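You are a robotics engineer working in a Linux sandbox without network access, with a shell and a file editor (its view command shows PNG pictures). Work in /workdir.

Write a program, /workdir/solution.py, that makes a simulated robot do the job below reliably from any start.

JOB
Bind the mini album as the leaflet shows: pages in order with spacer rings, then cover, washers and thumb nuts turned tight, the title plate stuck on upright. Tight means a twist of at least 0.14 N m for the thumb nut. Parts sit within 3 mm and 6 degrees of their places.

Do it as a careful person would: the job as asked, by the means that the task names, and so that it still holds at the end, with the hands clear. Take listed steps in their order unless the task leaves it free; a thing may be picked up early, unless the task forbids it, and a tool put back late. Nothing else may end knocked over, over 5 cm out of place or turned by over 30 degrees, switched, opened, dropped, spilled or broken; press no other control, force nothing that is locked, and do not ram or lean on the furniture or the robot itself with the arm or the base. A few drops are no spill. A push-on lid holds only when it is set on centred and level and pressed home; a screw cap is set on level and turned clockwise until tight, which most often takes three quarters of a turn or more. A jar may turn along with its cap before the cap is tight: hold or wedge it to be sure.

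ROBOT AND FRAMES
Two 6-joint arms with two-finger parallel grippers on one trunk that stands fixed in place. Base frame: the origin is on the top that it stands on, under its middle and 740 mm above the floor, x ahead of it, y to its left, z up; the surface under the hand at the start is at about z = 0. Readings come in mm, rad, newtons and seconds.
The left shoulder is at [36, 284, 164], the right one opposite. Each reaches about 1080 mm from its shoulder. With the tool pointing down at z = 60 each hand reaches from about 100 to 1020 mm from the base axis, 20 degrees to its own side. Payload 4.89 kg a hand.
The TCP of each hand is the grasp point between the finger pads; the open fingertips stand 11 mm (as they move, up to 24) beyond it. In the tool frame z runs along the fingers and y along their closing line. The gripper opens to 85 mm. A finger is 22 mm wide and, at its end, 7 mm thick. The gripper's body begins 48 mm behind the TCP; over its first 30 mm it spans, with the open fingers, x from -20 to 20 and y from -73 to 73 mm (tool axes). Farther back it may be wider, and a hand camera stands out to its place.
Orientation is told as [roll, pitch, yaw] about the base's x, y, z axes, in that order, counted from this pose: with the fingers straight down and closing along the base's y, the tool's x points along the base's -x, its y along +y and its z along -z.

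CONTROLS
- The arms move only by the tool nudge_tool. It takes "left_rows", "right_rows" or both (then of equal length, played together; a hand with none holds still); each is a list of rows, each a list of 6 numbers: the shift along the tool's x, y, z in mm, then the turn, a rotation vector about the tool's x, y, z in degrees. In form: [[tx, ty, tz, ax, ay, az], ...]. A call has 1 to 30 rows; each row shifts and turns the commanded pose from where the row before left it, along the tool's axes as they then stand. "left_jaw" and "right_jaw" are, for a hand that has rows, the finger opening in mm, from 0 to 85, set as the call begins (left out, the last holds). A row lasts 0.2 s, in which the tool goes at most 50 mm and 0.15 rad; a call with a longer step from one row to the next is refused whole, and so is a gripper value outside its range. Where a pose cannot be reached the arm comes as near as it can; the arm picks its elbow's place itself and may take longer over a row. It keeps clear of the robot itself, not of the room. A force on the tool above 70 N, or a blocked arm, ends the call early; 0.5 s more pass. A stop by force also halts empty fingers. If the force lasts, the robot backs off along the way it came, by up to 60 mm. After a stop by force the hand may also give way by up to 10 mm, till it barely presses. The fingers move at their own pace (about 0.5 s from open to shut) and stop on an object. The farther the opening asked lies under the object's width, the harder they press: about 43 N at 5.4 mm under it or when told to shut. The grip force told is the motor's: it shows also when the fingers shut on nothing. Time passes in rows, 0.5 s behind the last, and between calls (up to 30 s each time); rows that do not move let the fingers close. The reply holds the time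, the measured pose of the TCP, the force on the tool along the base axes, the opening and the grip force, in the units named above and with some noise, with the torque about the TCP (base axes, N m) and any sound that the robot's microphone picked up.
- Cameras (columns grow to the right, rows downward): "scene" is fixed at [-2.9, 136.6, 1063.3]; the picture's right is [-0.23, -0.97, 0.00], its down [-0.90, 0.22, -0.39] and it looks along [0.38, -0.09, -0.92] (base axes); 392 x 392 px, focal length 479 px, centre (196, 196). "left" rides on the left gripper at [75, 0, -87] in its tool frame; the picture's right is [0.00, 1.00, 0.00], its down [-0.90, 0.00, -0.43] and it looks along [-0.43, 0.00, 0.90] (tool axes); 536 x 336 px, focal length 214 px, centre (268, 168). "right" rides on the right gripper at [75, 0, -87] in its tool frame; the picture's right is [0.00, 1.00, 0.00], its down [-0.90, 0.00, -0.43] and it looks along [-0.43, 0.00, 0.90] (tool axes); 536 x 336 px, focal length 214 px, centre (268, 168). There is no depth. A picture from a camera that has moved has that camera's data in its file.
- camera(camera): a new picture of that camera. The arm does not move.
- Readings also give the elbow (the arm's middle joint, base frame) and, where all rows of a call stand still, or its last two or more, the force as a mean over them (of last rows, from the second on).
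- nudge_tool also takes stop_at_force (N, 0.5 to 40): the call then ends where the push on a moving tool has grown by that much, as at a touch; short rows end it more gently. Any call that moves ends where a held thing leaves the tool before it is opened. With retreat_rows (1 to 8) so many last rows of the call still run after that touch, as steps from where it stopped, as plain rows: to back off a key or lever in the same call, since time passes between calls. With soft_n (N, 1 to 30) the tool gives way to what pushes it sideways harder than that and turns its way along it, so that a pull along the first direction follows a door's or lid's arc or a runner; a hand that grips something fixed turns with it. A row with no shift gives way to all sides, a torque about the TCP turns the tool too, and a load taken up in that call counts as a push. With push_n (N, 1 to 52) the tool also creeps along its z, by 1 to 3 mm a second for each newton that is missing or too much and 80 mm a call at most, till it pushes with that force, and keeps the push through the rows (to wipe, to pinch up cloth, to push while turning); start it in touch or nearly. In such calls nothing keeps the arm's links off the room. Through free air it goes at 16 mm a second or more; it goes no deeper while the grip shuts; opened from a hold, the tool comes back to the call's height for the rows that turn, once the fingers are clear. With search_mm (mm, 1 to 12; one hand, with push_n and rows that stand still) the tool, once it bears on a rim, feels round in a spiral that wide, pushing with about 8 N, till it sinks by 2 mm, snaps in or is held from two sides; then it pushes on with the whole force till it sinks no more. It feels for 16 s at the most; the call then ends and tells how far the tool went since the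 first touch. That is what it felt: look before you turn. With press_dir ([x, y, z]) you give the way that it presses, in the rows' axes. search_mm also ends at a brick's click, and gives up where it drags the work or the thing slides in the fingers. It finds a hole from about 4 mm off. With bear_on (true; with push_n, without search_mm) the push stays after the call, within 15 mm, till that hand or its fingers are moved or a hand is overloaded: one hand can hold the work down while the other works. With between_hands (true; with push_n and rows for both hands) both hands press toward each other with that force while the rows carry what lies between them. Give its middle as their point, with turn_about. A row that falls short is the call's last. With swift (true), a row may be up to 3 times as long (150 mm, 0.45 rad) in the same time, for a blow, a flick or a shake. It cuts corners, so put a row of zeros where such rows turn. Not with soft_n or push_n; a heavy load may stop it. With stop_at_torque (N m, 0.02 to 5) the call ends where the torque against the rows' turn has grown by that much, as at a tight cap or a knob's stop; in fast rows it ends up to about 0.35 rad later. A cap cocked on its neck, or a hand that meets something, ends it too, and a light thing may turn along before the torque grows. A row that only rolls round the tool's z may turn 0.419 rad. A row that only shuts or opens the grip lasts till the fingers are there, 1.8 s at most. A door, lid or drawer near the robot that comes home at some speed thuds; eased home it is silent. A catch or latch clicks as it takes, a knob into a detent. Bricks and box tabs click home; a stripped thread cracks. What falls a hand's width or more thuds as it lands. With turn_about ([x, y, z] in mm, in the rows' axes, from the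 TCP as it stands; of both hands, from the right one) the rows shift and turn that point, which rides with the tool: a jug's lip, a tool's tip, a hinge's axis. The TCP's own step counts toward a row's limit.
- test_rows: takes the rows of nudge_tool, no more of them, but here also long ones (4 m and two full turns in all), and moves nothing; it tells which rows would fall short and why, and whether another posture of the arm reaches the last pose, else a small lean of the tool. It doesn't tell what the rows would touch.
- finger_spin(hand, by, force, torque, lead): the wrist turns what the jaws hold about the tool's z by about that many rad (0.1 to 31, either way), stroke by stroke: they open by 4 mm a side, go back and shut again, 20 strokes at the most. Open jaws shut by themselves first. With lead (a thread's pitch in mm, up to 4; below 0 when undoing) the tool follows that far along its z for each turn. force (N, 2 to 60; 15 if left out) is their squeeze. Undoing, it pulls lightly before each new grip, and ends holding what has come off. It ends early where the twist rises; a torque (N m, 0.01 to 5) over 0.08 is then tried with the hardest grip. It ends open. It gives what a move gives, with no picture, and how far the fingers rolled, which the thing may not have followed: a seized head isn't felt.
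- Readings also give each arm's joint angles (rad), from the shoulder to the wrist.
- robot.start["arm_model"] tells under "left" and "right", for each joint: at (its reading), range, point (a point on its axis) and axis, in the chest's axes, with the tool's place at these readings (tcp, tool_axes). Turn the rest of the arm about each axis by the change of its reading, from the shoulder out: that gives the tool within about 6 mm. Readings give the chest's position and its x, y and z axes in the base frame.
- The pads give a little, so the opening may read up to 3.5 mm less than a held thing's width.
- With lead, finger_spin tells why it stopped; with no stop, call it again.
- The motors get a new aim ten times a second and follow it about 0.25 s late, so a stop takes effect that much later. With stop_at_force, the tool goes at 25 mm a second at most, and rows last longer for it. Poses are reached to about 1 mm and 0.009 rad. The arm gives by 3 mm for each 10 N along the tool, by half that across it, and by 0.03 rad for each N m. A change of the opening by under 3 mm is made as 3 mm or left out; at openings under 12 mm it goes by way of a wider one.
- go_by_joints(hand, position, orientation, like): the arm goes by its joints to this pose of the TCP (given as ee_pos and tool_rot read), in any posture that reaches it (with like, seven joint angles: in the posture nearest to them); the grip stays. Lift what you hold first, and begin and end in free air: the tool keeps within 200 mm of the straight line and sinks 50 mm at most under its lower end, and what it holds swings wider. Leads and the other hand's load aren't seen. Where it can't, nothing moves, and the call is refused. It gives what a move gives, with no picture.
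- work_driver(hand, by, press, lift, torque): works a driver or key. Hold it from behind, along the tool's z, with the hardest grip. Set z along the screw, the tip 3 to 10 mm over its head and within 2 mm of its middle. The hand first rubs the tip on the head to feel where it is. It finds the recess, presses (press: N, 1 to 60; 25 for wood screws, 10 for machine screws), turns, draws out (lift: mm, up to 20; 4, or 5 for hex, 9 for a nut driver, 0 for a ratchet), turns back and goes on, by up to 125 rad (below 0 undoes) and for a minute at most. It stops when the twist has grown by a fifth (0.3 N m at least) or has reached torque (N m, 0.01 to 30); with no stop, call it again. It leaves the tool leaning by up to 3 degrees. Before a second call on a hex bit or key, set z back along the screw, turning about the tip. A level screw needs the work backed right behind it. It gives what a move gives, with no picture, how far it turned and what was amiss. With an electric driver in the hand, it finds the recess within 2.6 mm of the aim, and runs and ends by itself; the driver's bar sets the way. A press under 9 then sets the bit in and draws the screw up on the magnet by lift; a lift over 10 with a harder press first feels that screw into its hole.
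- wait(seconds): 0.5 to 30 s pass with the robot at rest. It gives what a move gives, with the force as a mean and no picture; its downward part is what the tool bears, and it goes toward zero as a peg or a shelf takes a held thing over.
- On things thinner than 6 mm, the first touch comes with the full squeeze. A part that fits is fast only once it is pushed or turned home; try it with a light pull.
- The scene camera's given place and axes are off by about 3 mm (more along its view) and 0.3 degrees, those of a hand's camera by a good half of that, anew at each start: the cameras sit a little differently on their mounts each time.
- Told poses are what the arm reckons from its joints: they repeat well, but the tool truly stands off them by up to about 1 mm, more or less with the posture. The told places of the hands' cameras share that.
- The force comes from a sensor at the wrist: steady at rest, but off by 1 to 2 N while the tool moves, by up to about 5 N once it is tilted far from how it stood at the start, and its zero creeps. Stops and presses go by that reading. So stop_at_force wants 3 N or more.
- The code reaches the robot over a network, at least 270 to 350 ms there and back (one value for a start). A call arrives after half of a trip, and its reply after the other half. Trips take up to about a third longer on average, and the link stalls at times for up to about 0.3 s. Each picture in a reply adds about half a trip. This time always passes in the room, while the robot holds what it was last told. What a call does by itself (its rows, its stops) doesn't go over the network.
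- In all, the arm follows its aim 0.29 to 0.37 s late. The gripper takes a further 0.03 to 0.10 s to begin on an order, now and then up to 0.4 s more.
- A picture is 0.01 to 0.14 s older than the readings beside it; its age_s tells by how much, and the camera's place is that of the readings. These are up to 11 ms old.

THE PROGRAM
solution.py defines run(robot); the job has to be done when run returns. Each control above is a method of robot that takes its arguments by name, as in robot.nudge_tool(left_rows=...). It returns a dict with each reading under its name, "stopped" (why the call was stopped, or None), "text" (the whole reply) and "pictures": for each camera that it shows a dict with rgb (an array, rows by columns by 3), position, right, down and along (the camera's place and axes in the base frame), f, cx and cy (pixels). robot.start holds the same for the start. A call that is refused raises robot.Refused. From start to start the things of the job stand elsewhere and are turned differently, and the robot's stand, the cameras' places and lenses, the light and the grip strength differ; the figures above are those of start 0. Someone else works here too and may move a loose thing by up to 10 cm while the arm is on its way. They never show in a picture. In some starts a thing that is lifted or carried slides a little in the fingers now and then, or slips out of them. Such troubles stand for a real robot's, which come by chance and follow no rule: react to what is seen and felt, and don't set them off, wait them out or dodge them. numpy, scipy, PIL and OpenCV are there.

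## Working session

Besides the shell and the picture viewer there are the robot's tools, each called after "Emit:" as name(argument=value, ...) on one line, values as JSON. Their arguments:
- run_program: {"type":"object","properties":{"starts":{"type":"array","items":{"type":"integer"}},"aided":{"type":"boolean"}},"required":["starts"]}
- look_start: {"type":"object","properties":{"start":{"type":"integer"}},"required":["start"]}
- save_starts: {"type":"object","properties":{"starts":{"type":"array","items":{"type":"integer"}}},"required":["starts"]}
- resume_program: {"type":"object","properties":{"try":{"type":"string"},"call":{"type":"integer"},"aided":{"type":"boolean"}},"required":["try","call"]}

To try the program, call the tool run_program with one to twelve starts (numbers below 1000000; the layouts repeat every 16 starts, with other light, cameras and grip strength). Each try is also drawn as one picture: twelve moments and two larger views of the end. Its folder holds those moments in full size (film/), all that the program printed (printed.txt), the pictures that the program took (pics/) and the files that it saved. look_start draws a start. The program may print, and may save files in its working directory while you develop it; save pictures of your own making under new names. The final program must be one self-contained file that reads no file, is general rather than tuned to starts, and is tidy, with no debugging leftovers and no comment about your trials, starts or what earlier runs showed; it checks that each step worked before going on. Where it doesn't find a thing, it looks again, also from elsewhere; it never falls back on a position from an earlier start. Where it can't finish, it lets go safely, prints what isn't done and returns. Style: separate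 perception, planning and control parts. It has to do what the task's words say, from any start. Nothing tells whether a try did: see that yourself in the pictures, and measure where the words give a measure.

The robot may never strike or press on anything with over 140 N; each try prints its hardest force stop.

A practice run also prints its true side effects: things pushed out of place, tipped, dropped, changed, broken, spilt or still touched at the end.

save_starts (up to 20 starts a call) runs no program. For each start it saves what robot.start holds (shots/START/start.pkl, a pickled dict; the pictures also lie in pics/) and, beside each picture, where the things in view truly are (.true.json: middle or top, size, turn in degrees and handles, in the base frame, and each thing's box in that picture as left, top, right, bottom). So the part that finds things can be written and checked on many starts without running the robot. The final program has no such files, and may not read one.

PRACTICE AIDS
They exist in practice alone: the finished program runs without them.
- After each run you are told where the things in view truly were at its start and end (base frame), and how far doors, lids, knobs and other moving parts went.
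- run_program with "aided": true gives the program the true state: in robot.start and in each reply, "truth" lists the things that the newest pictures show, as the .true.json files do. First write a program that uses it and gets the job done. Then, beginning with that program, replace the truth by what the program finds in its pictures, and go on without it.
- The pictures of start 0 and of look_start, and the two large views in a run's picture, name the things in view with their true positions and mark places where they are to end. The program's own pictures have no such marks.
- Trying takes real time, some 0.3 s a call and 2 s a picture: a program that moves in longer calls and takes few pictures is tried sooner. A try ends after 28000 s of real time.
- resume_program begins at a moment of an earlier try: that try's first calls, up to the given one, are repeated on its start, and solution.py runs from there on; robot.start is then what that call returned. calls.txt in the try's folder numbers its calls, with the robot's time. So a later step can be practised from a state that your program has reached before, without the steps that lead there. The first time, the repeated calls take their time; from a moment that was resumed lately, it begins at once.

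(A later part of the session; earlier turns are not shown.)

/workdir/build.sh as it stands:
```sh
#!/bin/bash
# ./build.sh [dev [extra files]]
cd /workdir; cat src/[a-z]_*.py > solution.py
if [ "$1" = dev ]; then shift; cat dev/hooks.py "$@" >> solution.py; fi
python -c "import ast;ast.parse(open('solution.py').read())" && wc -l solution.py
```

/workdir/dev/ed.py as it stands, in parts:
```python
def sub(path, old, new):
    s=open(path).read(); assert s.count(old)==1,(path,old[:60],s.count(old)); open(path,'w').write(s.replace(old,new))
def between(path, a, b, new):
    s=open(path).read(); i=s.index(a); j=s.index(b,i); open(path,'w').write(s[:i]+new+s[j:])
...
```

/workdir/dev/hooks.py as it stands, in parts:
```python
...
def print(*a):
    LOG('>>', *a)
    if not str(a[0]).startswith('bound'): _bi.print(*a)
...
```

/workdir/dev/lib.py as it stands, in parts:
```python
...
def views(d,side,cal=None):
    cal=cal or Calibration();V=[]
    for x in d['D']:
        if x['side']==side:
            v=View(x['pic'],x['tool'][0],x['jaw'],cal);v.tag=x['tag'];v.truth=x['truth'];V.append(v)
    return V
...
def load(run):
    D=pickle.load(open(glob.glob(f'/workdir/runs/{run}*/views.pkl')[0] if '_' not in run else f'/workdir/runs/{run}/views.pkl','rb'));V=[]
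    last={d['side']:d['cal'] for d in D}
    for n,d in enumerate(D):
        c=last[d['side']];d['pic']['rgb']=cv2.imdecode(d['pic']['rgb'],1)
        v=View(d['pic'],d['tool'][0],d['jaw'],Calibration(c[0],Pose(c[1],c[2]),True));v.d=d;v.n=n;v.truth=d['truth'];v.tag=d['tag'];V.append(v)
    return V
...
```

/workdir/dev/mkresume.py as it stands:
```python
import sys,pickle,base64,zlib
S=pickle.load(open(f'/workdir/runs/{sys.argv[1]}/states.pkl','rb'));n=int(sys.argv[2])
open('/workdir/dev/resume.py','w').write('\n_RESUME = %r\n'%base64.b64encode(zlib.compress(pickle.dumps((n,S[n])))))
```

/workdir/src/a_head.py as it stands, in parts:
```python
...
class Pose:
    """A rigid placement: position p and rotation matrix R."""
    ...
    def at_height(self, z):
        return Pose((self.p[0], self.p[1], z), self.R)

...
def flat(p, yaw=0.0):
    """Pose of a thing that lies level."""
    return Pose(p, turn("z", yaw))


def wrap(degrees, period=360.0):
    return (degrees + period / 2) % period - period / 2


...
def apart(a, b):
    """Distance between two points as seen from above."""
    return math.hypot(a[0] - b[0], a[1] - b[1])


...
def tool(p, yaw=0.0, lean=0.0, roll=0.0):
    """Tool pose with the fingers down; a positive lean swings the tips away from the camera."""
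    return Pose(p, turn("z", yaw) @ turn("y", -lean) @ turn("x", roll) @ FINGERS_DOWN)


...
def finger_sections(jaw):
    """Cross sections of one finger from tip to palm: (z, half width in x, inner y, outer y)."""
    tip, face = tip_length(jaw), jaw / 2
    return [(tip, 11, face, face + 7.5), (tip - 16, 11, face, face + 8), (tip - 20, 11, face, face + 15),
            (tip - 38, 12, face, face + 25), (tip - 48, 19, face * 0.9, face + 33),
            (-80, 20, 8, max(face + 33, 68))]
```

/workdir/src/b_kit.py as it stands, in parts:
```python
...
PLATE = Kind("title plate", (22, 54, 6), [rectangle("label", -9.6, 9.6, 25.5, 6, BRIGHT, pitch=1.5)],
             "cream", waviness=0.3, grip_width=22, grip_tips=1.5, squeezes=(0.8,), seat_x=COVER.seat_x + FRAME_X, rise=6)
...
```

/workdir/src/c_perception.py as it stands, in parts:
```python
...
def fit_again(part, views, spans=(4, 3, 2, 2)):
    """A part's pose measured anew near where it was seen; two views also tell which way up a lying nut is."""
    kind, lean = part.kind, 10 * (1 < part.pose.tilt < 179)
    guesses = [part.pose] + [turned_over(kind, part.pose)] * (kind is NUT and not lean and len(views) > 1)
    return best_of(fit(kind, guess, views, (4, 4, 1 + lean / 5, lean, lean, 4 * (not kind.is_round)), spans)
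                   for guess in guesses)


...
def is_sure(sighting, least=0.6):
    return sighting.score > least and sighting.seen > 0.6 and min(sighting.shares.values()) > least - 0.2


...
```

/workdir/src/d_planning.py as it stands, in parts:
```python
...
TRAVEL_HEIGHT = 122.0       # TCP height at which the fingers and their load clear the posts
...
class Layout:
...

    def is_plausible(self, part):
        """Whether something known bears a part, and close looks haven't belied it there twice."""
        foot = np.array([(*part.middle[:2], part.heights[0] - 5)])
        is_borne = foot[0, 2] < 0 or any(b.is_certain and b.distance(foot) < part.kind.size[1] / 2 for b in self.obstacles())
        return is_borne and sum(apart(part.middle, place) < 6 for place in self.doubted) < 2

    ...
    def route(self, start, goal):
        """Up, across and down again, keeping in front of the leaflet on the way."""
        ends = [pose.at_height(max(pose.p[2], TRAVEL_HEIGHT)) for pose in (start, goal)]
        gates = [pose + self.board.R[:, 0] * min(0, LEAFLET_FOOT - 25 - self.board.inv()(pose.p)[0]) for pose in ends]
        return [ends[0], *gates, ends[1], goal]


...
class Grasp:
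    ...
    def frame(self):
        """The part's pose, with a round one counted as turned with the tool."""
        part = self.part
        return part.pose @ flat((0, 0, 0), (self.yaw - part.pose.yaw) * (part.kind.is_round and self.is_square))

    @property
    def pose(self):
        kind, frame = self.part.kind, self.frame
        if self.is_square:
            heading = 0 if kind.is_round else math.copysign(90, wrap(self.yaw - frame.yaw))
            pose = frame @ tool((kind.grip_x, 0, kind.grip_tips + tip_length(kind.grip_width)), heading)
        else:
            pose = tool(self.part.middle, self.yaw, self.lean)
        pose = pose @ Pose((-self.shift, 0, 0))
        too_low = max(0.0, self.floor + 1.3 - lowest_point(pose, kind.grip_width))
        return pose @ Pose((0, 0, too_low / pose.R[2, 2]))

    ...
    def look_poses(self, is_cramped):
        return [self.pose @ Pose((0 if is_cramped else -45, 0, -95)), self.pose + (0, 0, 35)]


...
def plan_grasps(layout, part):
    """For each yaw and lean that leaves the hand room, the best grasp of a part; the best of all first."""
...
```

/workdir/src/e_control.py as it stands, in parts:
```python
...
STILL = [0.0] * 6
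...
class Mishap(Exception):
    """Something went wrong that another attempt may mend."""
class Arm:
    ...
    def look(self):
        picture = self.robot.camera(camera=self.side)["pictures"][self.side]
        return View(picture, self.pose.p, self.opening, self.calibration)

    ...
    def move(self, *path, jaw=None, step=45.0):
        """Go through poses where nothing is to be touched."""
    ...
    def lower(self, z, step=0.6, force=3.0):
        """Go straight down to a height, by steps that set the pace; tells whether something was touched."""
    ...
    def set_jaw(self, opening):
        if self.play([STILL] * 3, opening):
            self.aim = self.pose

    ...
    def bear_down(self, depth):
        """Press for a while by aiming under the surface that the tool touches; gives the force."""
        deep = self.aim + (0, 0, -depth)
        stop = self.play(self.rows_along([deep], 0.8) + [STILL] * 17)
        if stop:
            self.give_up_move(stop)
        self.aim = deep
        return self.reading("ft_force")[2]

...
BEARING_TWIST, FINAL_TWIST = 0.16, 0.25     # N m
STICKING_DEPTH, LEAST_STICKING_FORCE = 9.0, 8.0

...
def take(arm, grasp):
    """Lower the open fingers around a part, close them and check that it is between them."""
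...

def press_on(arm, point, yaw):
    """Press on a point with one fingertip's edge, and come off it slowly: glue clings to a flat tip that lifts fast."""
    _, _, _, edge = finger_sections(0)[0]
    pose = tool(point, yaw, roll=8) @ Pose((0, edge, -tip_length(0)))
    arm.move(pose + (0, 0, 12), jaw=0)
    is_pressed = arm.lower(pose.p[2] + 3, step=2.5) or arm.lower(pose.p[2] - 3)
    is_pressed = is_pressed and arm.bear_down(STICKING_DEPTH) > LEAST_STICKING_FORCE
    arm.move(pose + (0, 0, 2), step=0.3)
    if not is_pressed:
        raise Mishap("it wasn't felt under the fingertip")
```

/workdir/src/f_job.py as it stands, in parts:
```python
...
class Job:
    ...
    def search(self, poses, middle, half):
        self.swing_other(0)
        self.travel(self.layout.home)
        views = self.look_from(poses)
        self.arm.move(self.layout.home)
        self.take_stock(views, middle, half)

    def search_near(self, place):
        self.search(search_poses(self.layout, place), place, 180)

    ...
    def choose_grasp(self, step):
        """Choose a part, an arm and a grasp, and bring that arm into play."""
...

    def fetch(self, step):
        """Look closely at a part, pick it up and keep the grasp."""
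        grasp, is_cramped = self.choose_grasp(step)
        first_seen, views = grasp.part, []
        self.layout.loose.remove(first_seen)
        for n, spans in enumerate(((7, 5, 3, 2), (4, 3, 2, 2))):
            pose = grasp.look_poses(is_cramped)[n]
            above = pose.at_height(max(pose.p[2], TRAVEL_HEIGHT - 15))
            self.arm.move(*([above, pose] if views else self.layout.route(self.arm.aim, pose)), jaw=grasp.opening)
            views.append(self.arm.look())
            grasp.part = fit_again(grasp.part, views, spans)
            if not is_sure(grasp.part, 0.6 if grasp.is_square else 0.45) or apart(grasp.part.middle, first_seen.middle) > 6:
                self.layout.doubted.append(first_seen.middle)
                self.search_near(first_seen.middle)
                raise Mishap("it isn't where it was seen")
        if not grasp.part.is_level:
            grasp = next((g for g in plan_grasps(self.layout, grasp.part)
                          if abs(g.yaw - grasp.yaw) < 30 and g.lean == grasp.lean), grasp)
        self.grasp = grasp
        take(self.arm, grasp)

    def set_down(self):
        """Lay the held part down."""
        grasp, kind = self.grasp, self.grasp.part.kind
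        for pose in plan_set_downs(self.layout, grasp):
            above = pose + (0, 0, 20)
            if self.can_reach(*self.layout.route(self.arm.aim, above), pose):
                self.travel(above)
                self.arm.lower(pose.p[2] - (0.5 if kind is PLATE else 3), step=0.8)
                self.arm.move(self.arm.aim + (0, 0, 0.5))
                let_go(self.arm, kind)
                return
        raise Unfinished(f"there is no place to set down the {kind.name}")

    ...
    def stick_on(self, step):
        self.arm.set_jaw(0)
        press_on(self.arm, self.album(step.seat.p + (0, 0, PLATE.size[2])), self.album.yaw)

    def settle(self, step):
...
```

```bash
cd /workdir && for r in 031_start8 035_start8 036_start8; do echo == $r; cat runs/$r/printed.txt | cut -c1-260; done; grep -i pull runs/011_start0/log.txt | cut -c1-250; ls runs | sed -n 60,120p | tr '\n' ' '
```

```text
== 031_start8
pull 0.8 0.6 0.1 [0.9, [('cover', [320.0, 87.0, 57.0], 0), ('plate', [312.0, 86.0, 64.0], 0)], 0.7, [('cover', [320.0, 87.0, 57.0], 0), ('plate', [312.0, 86.0, 67.0], 0)]]
pressed 3
pull 0.2 0.6 1.1 [0.3, [('cover', [320.0, 87.0, 57.0], 0), ('plate', [312.0, 86.0, 64.0], 0)], 0.3, [('cover', [320.0, 87.0, 57.0], 0), ('plate', [312.0, 86.0, 67.0], 0)]]
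pressed 6
pull 0.1 -0.1 1.0 [0.3, [('cover', [320.0, 87.0, 57.0], 0), ('plate', [312.0, 86.0, 64.0], 0)], 0.6, [('cover', [320.0, 87.0, 57.0], 0), ('plate', [312.0, 86.0, 67.0], 0)]]
pressed 10
pull 0.7 0.7 1.1 [0.4, [('cover', [320.0, 86.0, 57.0], 0), ('plate', [312.0, 86.0, 64.0], 0)], 0.6, [('cover', [320.0, 86.0, 57.0], 0), ('plate', [311.0, 86.0, 67.0], 0)]]
pressed 20
pull -0.5 -0.6 9.3 [0.1, [('cover', [320.0, 86.0, 57.0], 0), ('plate', [312.0, 86.0, 64.0], 1)], 0.7, [('cover', [320.0, 86.0, 57.0], 0), ('plate', [312.0, 86.0, 67.0], 1)]]
Stopped: x
Not done: title plate at 59 mm
== 035_start8
pull 0.8 0.3 1.3 [(0.0, 0.3), (0.7, 0.4), (1.2, 0.6), (1.9, 0.6), (3.0, 0.7), (4.7, 1.0)] [57, 66]
title plate at 59 mm: the left arm stopped: stopped in row 11 (left hand): the force on the tool passed its limit at 70 N (the readings are from after the stop); the commanded pose is now the measured one
title plate at 59 mm: it isn't where it was seen
title plate at 59 mm: it isn't where it was seen
title plate at 59 mm: it isn't where it was seen
title plate at 59 mm: it isn't where it was seen
Stopped: no loose title plate is to be seen
Not done: title plate at 59 mm
== 036_start8
pressed 15 [-2.8, 1.4, 11.0] [311.7  86.8  88.5] []
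pull 0.5 -0.1 1.4 [(1.0, 0.1), (1.0, 0.3), (2.1, 0.5), (2.9, 0.3), (2.9, 0.3), (5.6, 0.6)] [57, 68]
pressed 30 [-3.7, 1.9, 22.7] [312.2  85.9  88. ] []
pull 0.4 0.3 1.1 [(0.0, 0.1), (0.8, 0.6), (2.0, 0.7), (2.0, 0.8), (2.9, 0.6), (5.5, 0.7)] [57, 68]
pressed 48 [-6.1, 2.4, 36.6] [312.2  86.2  87.7] []
pull 0.3 -0.0 1.7 [(0.0, -0.1), (1.1, 0.2), (2.0, 0.4), (2.0, 0.2), (2.8, 0.6), (5.6, 0.5)] [57, 67]
Stopped: x
Not done: title plate at 59 mm
pull [362.3, 84.5, 82.4] [-0.007, 0.002, 1.573] F [1.6, 0.8, 5.8] T [-0.03, -0.04, 0.01] w 15.7 18.3 t 830.1 []
pull [361.1, 84.9, 83.0] [-0.003, 0.002, 1.573] F [1.2, 0.3, 1.9] T [-0.07, 0.02, -0.01] w 15.0 19.0 t 831.3 []
    pull [([370.0, 85.0, 17.0], -90.0, 0), ([369.0, 85.0, 28.0], -90.0, 0), ([370.0, 84.0, 39.0], -90.0, 0), ([369.0, 85.0, 50.0], -90.0, 1), ([370.0, 85.0, 57.0], -90.0, 0), ([370.0, 85.0, 40.0], -90.0, 0), ([355.0, 85.0, 8.0], -90.0, 0), ([621.0, 7
028_start4 028_start6 028_start8 028_start9 029_start8 030_start8 031_start8 032_start8 033_start8 034_start8 035_start8 036_start8 037_start14 038_start15 039_start16 039_start17 039_start19 039_start20 039_start21 039_start22 039_start23 039_start25 039_start26 039_start27 039_start29 039_start31 040_start17 041_start17 042_start29 043_start29 044_start29 045_start29 046_start16 046_start17 046_start24 046_start26 046_start28 046_start29 046_start30 046_start34 046_start37 046_start38 046_start41 046_start47 047_start24 048_start24 049_start24 
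```

```bash
cd /workdir && python - <<'E'
import sys; sys.path.insert(0,'dev')
from ed import *
exec(open('src/a_head.py').read())
R=tool((0,0,0),0,20,20).R
print(min(((x,y,24.1) for x in (-11,11) for y in (-7.5,7.5)),key=lambda c:(R@c)[2]))
E
cat dev/ed.py; python - <<'E'
import pickle,glob,numpy as np
for r in sorted(glob.glob('/workdir/runs/046*')+glob.glob('/workdir/runs/039*')):
    try: D=pickle.load(open(r+'/views.pkl','rb'))
    except Exception as e: print(r,e); continue
    out=[]
    for d in D:
        for t in d['truth']:
            if 'washer' in t['name'] or 'plate' in t['name'] or 'page' in t['name'] or 'front' in t['name']:
                if abs((t['yaw']+90+180)%360-180)>4 and t['centre'][2]<30:
                    k=(t['name'],round(t['yaw']/3)*3)
                    if k not in out: out.append(k)
    last=[ (t['yaw']) for t in D[-1]['truth'] if 'washer' in t['name']]
    print(r[-11:],out,last)
E
```

```text
(11, -7.5, 24.1)
def sub(path, old, new):
    s=open(path).read(); assert s.count(old)==1,(path,old[:60],s.count(old)); open(path,'w').write(s.replace(old,new))
def between(path, a, b, new):
    s=open(path).read(); i=s.index(a); j=s.index(b,i); open(path,'w').write(s[:i]+new+s[j:])
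A,K,V,P,C,J,H='src/a_head.py','src/b_kit.py','src/c_perception.py','src/d_planning.py','src/e_control.py','src/f_job.py','dev/hooks.py'
039_start16 [] [-90.0, -90.0]
039_start17 [] [-91.0, -95.0]
039_start19 [] [-92.0, -91.0]
039_start20 [] [-90.0, -90.0]
039_start21 [] [-91.0, -90.0]
039_start22 [] [-91.0, -91.0]
039_start23 [] [-91.0, -92.0]
039_start25 [] [-91.0, -90.0]
039_start26 [] [-91.0, -91.0]
039_start27 [] [-90.0, -91.0]
039_start29 [] [-90.0, -91.0]
039_start31 [] [-92.0, -89.0]
046_start16 [] [-88.0, -90.0]
046_start17 [] [-91.0, -91.0]
046_start24 [] [-91.0, -90.0]
046_start26 [] [-92.0, -91.0]
046_start28 [] [-90.0, -91.0]
046_start29 [] [-93.0, -91.0]
046_start30 [] [-90.0, -90.0]
046_start34 [] [-106.0, -90.0]
046_start37 [] [-91.0, -91.0]
046_start38 [] [-90.0, -91.0]
046_start41 [] [-91.0, -91.0]
046_start47 [] [-90.0, -88.0]
```

```bash
cd /workdir && python - <<'E'
import sys; sys.path.insert(0,'dev')
from ed import *
sub(P,'''        """The part's pose, with a round one counted as turned with the tool."""
        part = self.part
        return part.pose @ flat((0, 0, 0), (self.yaw - part.pose.yaw) * (part.kind.is_round and self.is_square))
''','''        """The part's pose, with a ring or a nut counted as turned with the tool."""
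        part = self.part
        if isinstance(part.kind, Cylinder) and self.is_square:
            return part.pose @ flat((0, 0, 0), self.yaw - part.pose.yaw)
        return part.pose
''')
sub(P,'''            heading = 0 if kind.is_round else math.copysign(90, wrap(self.yaw - frame.yaw))
''','''            heading = wrap(self.yaw - frame.yaw)
            heading = heading if kind.is_round else math.copysign(90, heading)
''')
sub(J,'''            if not is_sure(grasp.part, 0.6 if grasp.is_square else 0.45) or apart(grasp.part.middle, first_seen.middle) > 6:
''','''            if not is_sure(grasp.part, least if grasp.is_square else 0.45) or apart(grasp.part.middle, first_seen.middle) > 6:
''')
sub(J,'''        for n, spans in enumerate(((7, 5, 3, 2), (4, 3, 2, 2))):
''','''        for n, (spans, least) in enumerate((((7, 5, 3, 2), 0.6), ((4, 3, 2, 2), 0.74))):
''')
s=open(C).read(); i=s.index('def press_on')
open(C,'w').write(s[:i]+'''def press_on(arm, point, yaw):
    """Press on a point with one corner of the shut fingertips, since a light part can cling to their flat ends."""
    tip, half, _, edge = finger_sections(0)[0]
    pose = tool(point, yaw, lean=20, roll=20) @ Pose((-half, edge, -tip))
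    arm.move(pose + (0, 0, 15), jaw=0)
    is_pressed = arm.lower(pose.p[2] + 2, step=2.5) or arm.lower(pose.p[2] - 4)
    is_pressed = is_pressed and arm.bear_down(STICKING_DEPTH) > LEAST_STICKING_FORCE
    arm.move(pose + (0, 0, 3), step=1.0)
    if not is_pressed:
        raise Mishap("it wasn't felt under the fingertip")
''')
sub(C,'STICKING_DEPTH, LEAST_STICKING_FORCE = 9.0, 8.0','STICKING_DEPTH, LEAST_STICKING_FORCE = 7.0, 8.0')
sub(C,'[STILL] * 17','[STILL] * 14')
sub(J,'''        self.arm.set_jaw(0)
        press_on(self.arm, self.album(step.seat.p + (0, 0, PLATE.size[2])), self.album.yaw)
''','''        top = self.album(step.seat.p + (0, 0, PLATE.size[2]))
        self.arm.set_jaw(0)
        try:
            press_on(self.arm, top, self.album.yaw)
        except Mishap:
            press_on(self.arm, top, self.album.yaw)
''')
E
tail -c 600 src/e_control.py | cat -A | tail -3; grep -h "again #" runs/046*/log.txt | awk '{print}' | python -c "
import sys,re,ast,collections
import numpy as np
S=collections.defaultdict(list)
for l in sys.stdin:
    m=re.search(r'again #\d+ (.*?) \[.*?(\{.*?\}) seen ([\d.]+)',l)
    sh=ast.literal_eval(m.group(2))
    if sh: S[(m.group(1).split()[-1], float(m.group(3))>1.3)].append((round(float(np.mean(list(sh.values()))),2),min(sh.values())))
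for k,v in sorted(S.items()): print(k,len(v),sorted(v)[:5], sorted(x[1] for x in v)[:5])
"
```

```text
    arm.move(pose + (0, 0, 3), step=1.0)$
    if not is_pressed:$
        raise Mishap("it wasn't felt under the fingertip")$
('cover', False) 12 [(0.97, 0.95), (0.97, 0.95), (0.98, 0.97), (0.98, 0.98), (0.99, 0.99)] [0.95, 0.95, 0.97, 0.98, 0.99]
('cover', True) 12 [(0.98, 0.97), (0.98, 0.97), (0.98, 0.98), (0.98, 0.98), (0.99, 0.98)] [0.97, 0.97, 0.98, 0.98, 0.98]
('nut', False) 28 [(0.96, 0.91), (0.96, 0.91), (0.96, 0.91), (0.97, 0.94), (0.98, 0.97)] [0.91, 0.91, 0.91, 0.94, 0.97]
('nut', True) 28 [(0.58, 0.58), (0.89, 0.83), (0.93, 0.85), (0.96, 0.91), (0.96, 0.92)] [0.58, 0.83, 0.85, 0.91, 0.92]
('page', False) 48 [(0.91, 0.74), (0.91, 0.74), (0.92, 0.76), (0.92, 0.83), (0.92, 0.83)] [0.74, 0.74, 0.76, 0.83, 0.83]
('page', True) 48 [(0.83, 0.72), (0.88, 0.75), (0.88, 0.78), (0.9, 0.76), (0.91, 0.72)] [0.72, 0.72, 0.72, 0.73, 0.73]
('plate', False) 12 [(0.98, 0.98), (1.0, 1.0), (1.0, 1.0), (1.0, 1.0), (1.0, 1.0)] [0.98, 1.0, 1.0, 1.0, 1.0]
('plate', True) 12 [(0.99, 0.99), (1.0, 1.0), (1.0, 1.0), (1.0, 1.0), (1.0, 1.0)] [0.99, 1.0, 1.0, 1.0, 1.0]
('ring', False) 114 [(0.91, 0.81), (0.92, 0.84), (0.92, 0.92), (0.94, 0.88), (0.96, 0.91)] [0.81, 0.84, 0.88, 0.91, 0.91]
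('ring', True) 114 [(0.52, 0.5), (0.54, 0.53), (0.55, 0.5), (0.56, 0.54), (0.64, 0.58)] [0.5, 0.5, 0.53, 0.54, 0.58]
('washer', False) 24 [(0.89, 0.78), (0.9, 0.88), (0.92, 0.84), (0.92, 0.84), (0.92, 0.84)] [0.78, 0.84, 0.84, 0.84, 0.84]
('washer', True) 24 [(0.85, 0.78), (0.9, 0.8), (0.9, 0.84), (0.91, 0.81), (0.91, 0.86)] [0.78, 0.8, 0.81, 0.84, 0.84]
```

```bash
cd /workdir && python - <<'E'
import sys; sys.path.insert(0,'dev')
from ed import *
between(J,'    def fetch(self, step):','    def set_down(self):','''    def look_closely(self, grasp, is_cramped):
        """Measure a part anew on the way down to it; one that was moved between the two pictures fits them by halves."""
        first_seen, views = grasp.part, []
        is_found_again = self.layout.doubts(first_seen) > 0
        for n, (spans, least) in enumerate((((7, 5, 3, 2), 0.6), ((4, 3, 2, 2), 0.6 if is_found_again else 0.74))):
            pose = grasp.look_poses(is_cramped)[n]
            above = pose.at_height(max(pose.p[2], TRAVEL_HEIGHT - 15))
            self.arm.move(*([above, pose] if views else self.layout.route(self.arm.aim, pose)), jaw=grasp.opening)
            views.append(self.arm.look())
            grasp.part = fit_again(grasp.part, views, spans)
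            if not is_sure(grasp.part, least if grasp.is_square else 0.45) or apart(grasp.part.middle, first_seen.middle) > 6:
                self.layout.doubted.append(first_seen.middle)
                self.search_near(first_seen.middle)
                raise Mishap("it isn't where it was seen")

    def fetch(self, step):
        """Look closely at a part, pick it up and keep the grasp."""
        grasp, is_cramped = self.choose_grasp(step)
        self.layout.loose.remove(grasp.part)
        self.look_closely(grasp, is_cramped)
        if not grasp.part.is_level:
            grasp = next((g for g in plan_grasps(self.layout, grasp.part)
                          if abs(g.yaw - grasp.yaw) < 30 and g.lean == grasp.lean), grasp)
        self.grasp = grasp
        take(self.arm, grasp)

''')
sub(P,'''    def is_plausible(self, part):''','''    def doubts(self, part):
        return sum(apart(part.middle, place) < 6 for place in self.doubted)

    def is_plausible(self, part):''')
sub(P,'''is_borne and sum(apart(part.middle, place) < 6 for place in self.doubted) < 2''','''is_borne and self.doubts(part) < 2''')
E
grep "== bind" runs/046_start24/log.txt | tail -3; grep "== bind" runs/046_start34/log.txt | tail -6
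```

```text
[ 955.0] == bind call 611 thumb nut on the left post at 62 mm
[1158.7] == bind call 648 thumb nut on the right post at 62 mm
[1487.8] == bind call 748 title plate at 59 mm
[ 809.1] == bind call 542 cover at 55 mm
[ 853.9] == bind call 566 washer on the left post at 59 mm
[ 887.6] == bind call 588 washer on the right post at 59 mm
[ 922.7] == bind call 611 thumb nut on the left post at 62 mm
[1125.3] == bind call 648 thumb nut on the right post at 62 mm
[1361.7] == bind call 704 title plate at 59 mm
```

```bash
cd /workdir && python dev/mkresume.py 046_start24 748 && ./build.sh dev dev/resume.py
```

```text
1817 solution.py
```

Emit:
resume_program(try="046_start24", call=748, aided=true)

```text
start 24: the program ran to its end; ended at 1540 s after 26 calls; force stops 0; side effects: none; picture: runs/050_start24/film.png
truly, at the start (base frame, mm): album page middle [320.0, -170.0, 21.0], turned -90.0 degrees; spacer ring middle [90.0, -5.0, 4.0], turned 59.0 degrees; spacer ring middle [242.0, 73.0, 12.0], turned -72.0 degrees; album page middle [215.0, 340.0, 21.0], turned -90.0 degrees; spacer ring middle [436.0, -1.0, 12.0], turned 177.0 degrees; spacer ring middle [197.0, 258.0, 12.0], turned -87.0 degrees; album page middle [420.0, 340.0, 21.0], turned -90.0 degrees; spacer ring middle [152.0, 106.0, 12.0], turned -177.0 degrees; spacer ring middle [344.0, 185.0, 12.0], turned -93.0 degrees; album page middle [215.0, -170.0, 21.0], turned -90.0 degrees; spacer ring middle [264.0, 218.0, 12.0], turned 46.0 degrees; spacer ring middle [392.0, 88.0, 12.0], turned -16.0 degrees; album front cover middle [421.0, -170.0, 18.0], turned -90.0 degrees; title plate middle [320.0, 340.0, 19.0], turned -90.0 degrees; flower washer middle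 [410.0, 210.0, 18.0], turned -90.0 degrees; flower washer middle [410.0, -40.0, 18.0], turned -90.0 degrees
truly, at the end (base frame, mm): album page middle [320.0, 85.0, 17.0], turned -90.0 degrees; album page middle [320.0, 86.0, 28.0], turned -91.0 degrees; album page middle [320.0, 86.0, 39.0], turned -91.0 degrees; album page middle [319.0, 86.0, 50.0], turned -91.0 degrees; album front cover middle [320.0, 86.0, 57.0], turned -91.0 degrees; title plate middle [312.0, 87.0, 62.0], turned -91.0 degrees; flower washer middle [340.0, 128.0, 60.0], turned -91.0 degrees; flower washer middle [339.0, 43.0, 60.0], turned -90.0 degrees; thumb nut middle [340.0, 127.0, 68.0], turned 160.0 degrees; thumb nut middle [339.0, 43.0, 68.0], turned 168.0 degrees; album back cover middle [320.0, 85.0, 40.0], turned -90.0 degrees; album project board middle [305.0, 85.0, 8.0], turned -90.0 degrees; album leaflet middle [566.0, 85.0, 133.0], turned -90.0 degrees
The album is bound.
```

```bash
cd /workdir && cat runs/050_start24/log.txt | cut -c1-220; ./build.sh dev
```

```text
[   0.0] == bind call 748 title plate at 59 mm
[1491.7]    again #0 title plate [319.46 340.07  20.32] yaw -0.6 tilt 0 {'label': 1.0} seen 1.0 moved [0.28 0.99 0.54] [('late', [320.0, 340.0, 19.0], -90.0, 0)]
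[1494.6]    again #1 title plate [319.4  339.91  19.64] yaw -0.0 tilt 0 {'label': 1.0} seen 2.0 moved [-0.06 -0.15 -0.68] [('late', [320.0, 340.0, 19.0], -90.0, 0)]
[1502.6]    took title plate shift 0 l p[319.2 339.5  41.8] aim[319.36 339.83  42.34] yaw 90.1 F[-0.1, -0.6, 1.0] Tz -0.04 w 21.6 g 0.8 want [319.4  339.91  42.34]
[1505.4]    inhand #2 title plate [ 0.59 -0.03 -0.  ] -0.13 {'label': 1.0} 0.55 [311.47  85.84  99.22] [('late', [312.0, 86.0, 99.0], -91.0, 0)]
[1523.4]    touch to 88.1 l p[313.8  84.9  90.7] aim[313.34  85.19  90.7 ] yaw 5.9 F[-1.1, -0.4, 1.4] Tz -0.13 w 0.0 g 21.0
[1529.1]    bear 17.8 l p[314.   84.7  89.3] aim[313.34  85.19  83.7 ] yaw 5.9 F[-3.5, 3.5, 17.8] Tz -0.15 w 0.0 g 21.1
[1537.1]    seated #4 cover [319.82  86.12  56.55] yaw -0.8 tilt 0 {'frame': 0.69, 'outline': 0.89} seen 2.0 off [-0.18 -0.08 -0.5 ] [('page', [319.0, 86.0, 50.0], -91.0, 0), ('over', [320.0, 86.0, 57.0], -91.0, 0)]
[1537.1]    seated #4 cover [319.82  86.12  56.55] yaw -0.8 tilt 0 {'frame': 0.69, 'outline': 0.88} seen 2.0 off [-0.18 -0.08 -0.5 ] [('page', [319.0, 86.0, 50.0], -91.0, 0), ('over', [320.0, 86.0, 57.0], -91.0, 0)]
[1537.1]    seated #4 title plate [311.56  87.29  61.7 ] yaw -1.3 tilt 0 {'label': 1.0} seen 2.0 off [ 0.24  1.05 -0.1 ] [('late', [312.0, 87.0, 62.0], -91.0, 0)]
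[1537.1]    seated #4 cover [319.82  86.12  56.55] yaw -0.8 tilt 0 {'frame': 0.69, 'outline': 0.89} seen 2.0 off [-0.  -0.  -0.5] [('page', [319.0, 86.0, 50.0], -91.0, 0), ('over', [320.0, 86.0, 57.0], -91.0, 0)]
[1537.1]    seated #4 cover [319.82  86.12  56.55] yaw -0.8 tilt 0 {'frame': 0.69, 'outline': 0.89} seen 2.0 off [-0.  -0.  -0.5] [('page', [319.0, 86.0, 50.0], -91.0, 0), ('over', [320.0, 86.0, 57.0], -91.0, 0)]
[1537.1] >> bound: title plate at 59 mm
[1539.6] >> The album is bound.
[1539.6] end, cpu 0.719824333
1815 solution.py
```

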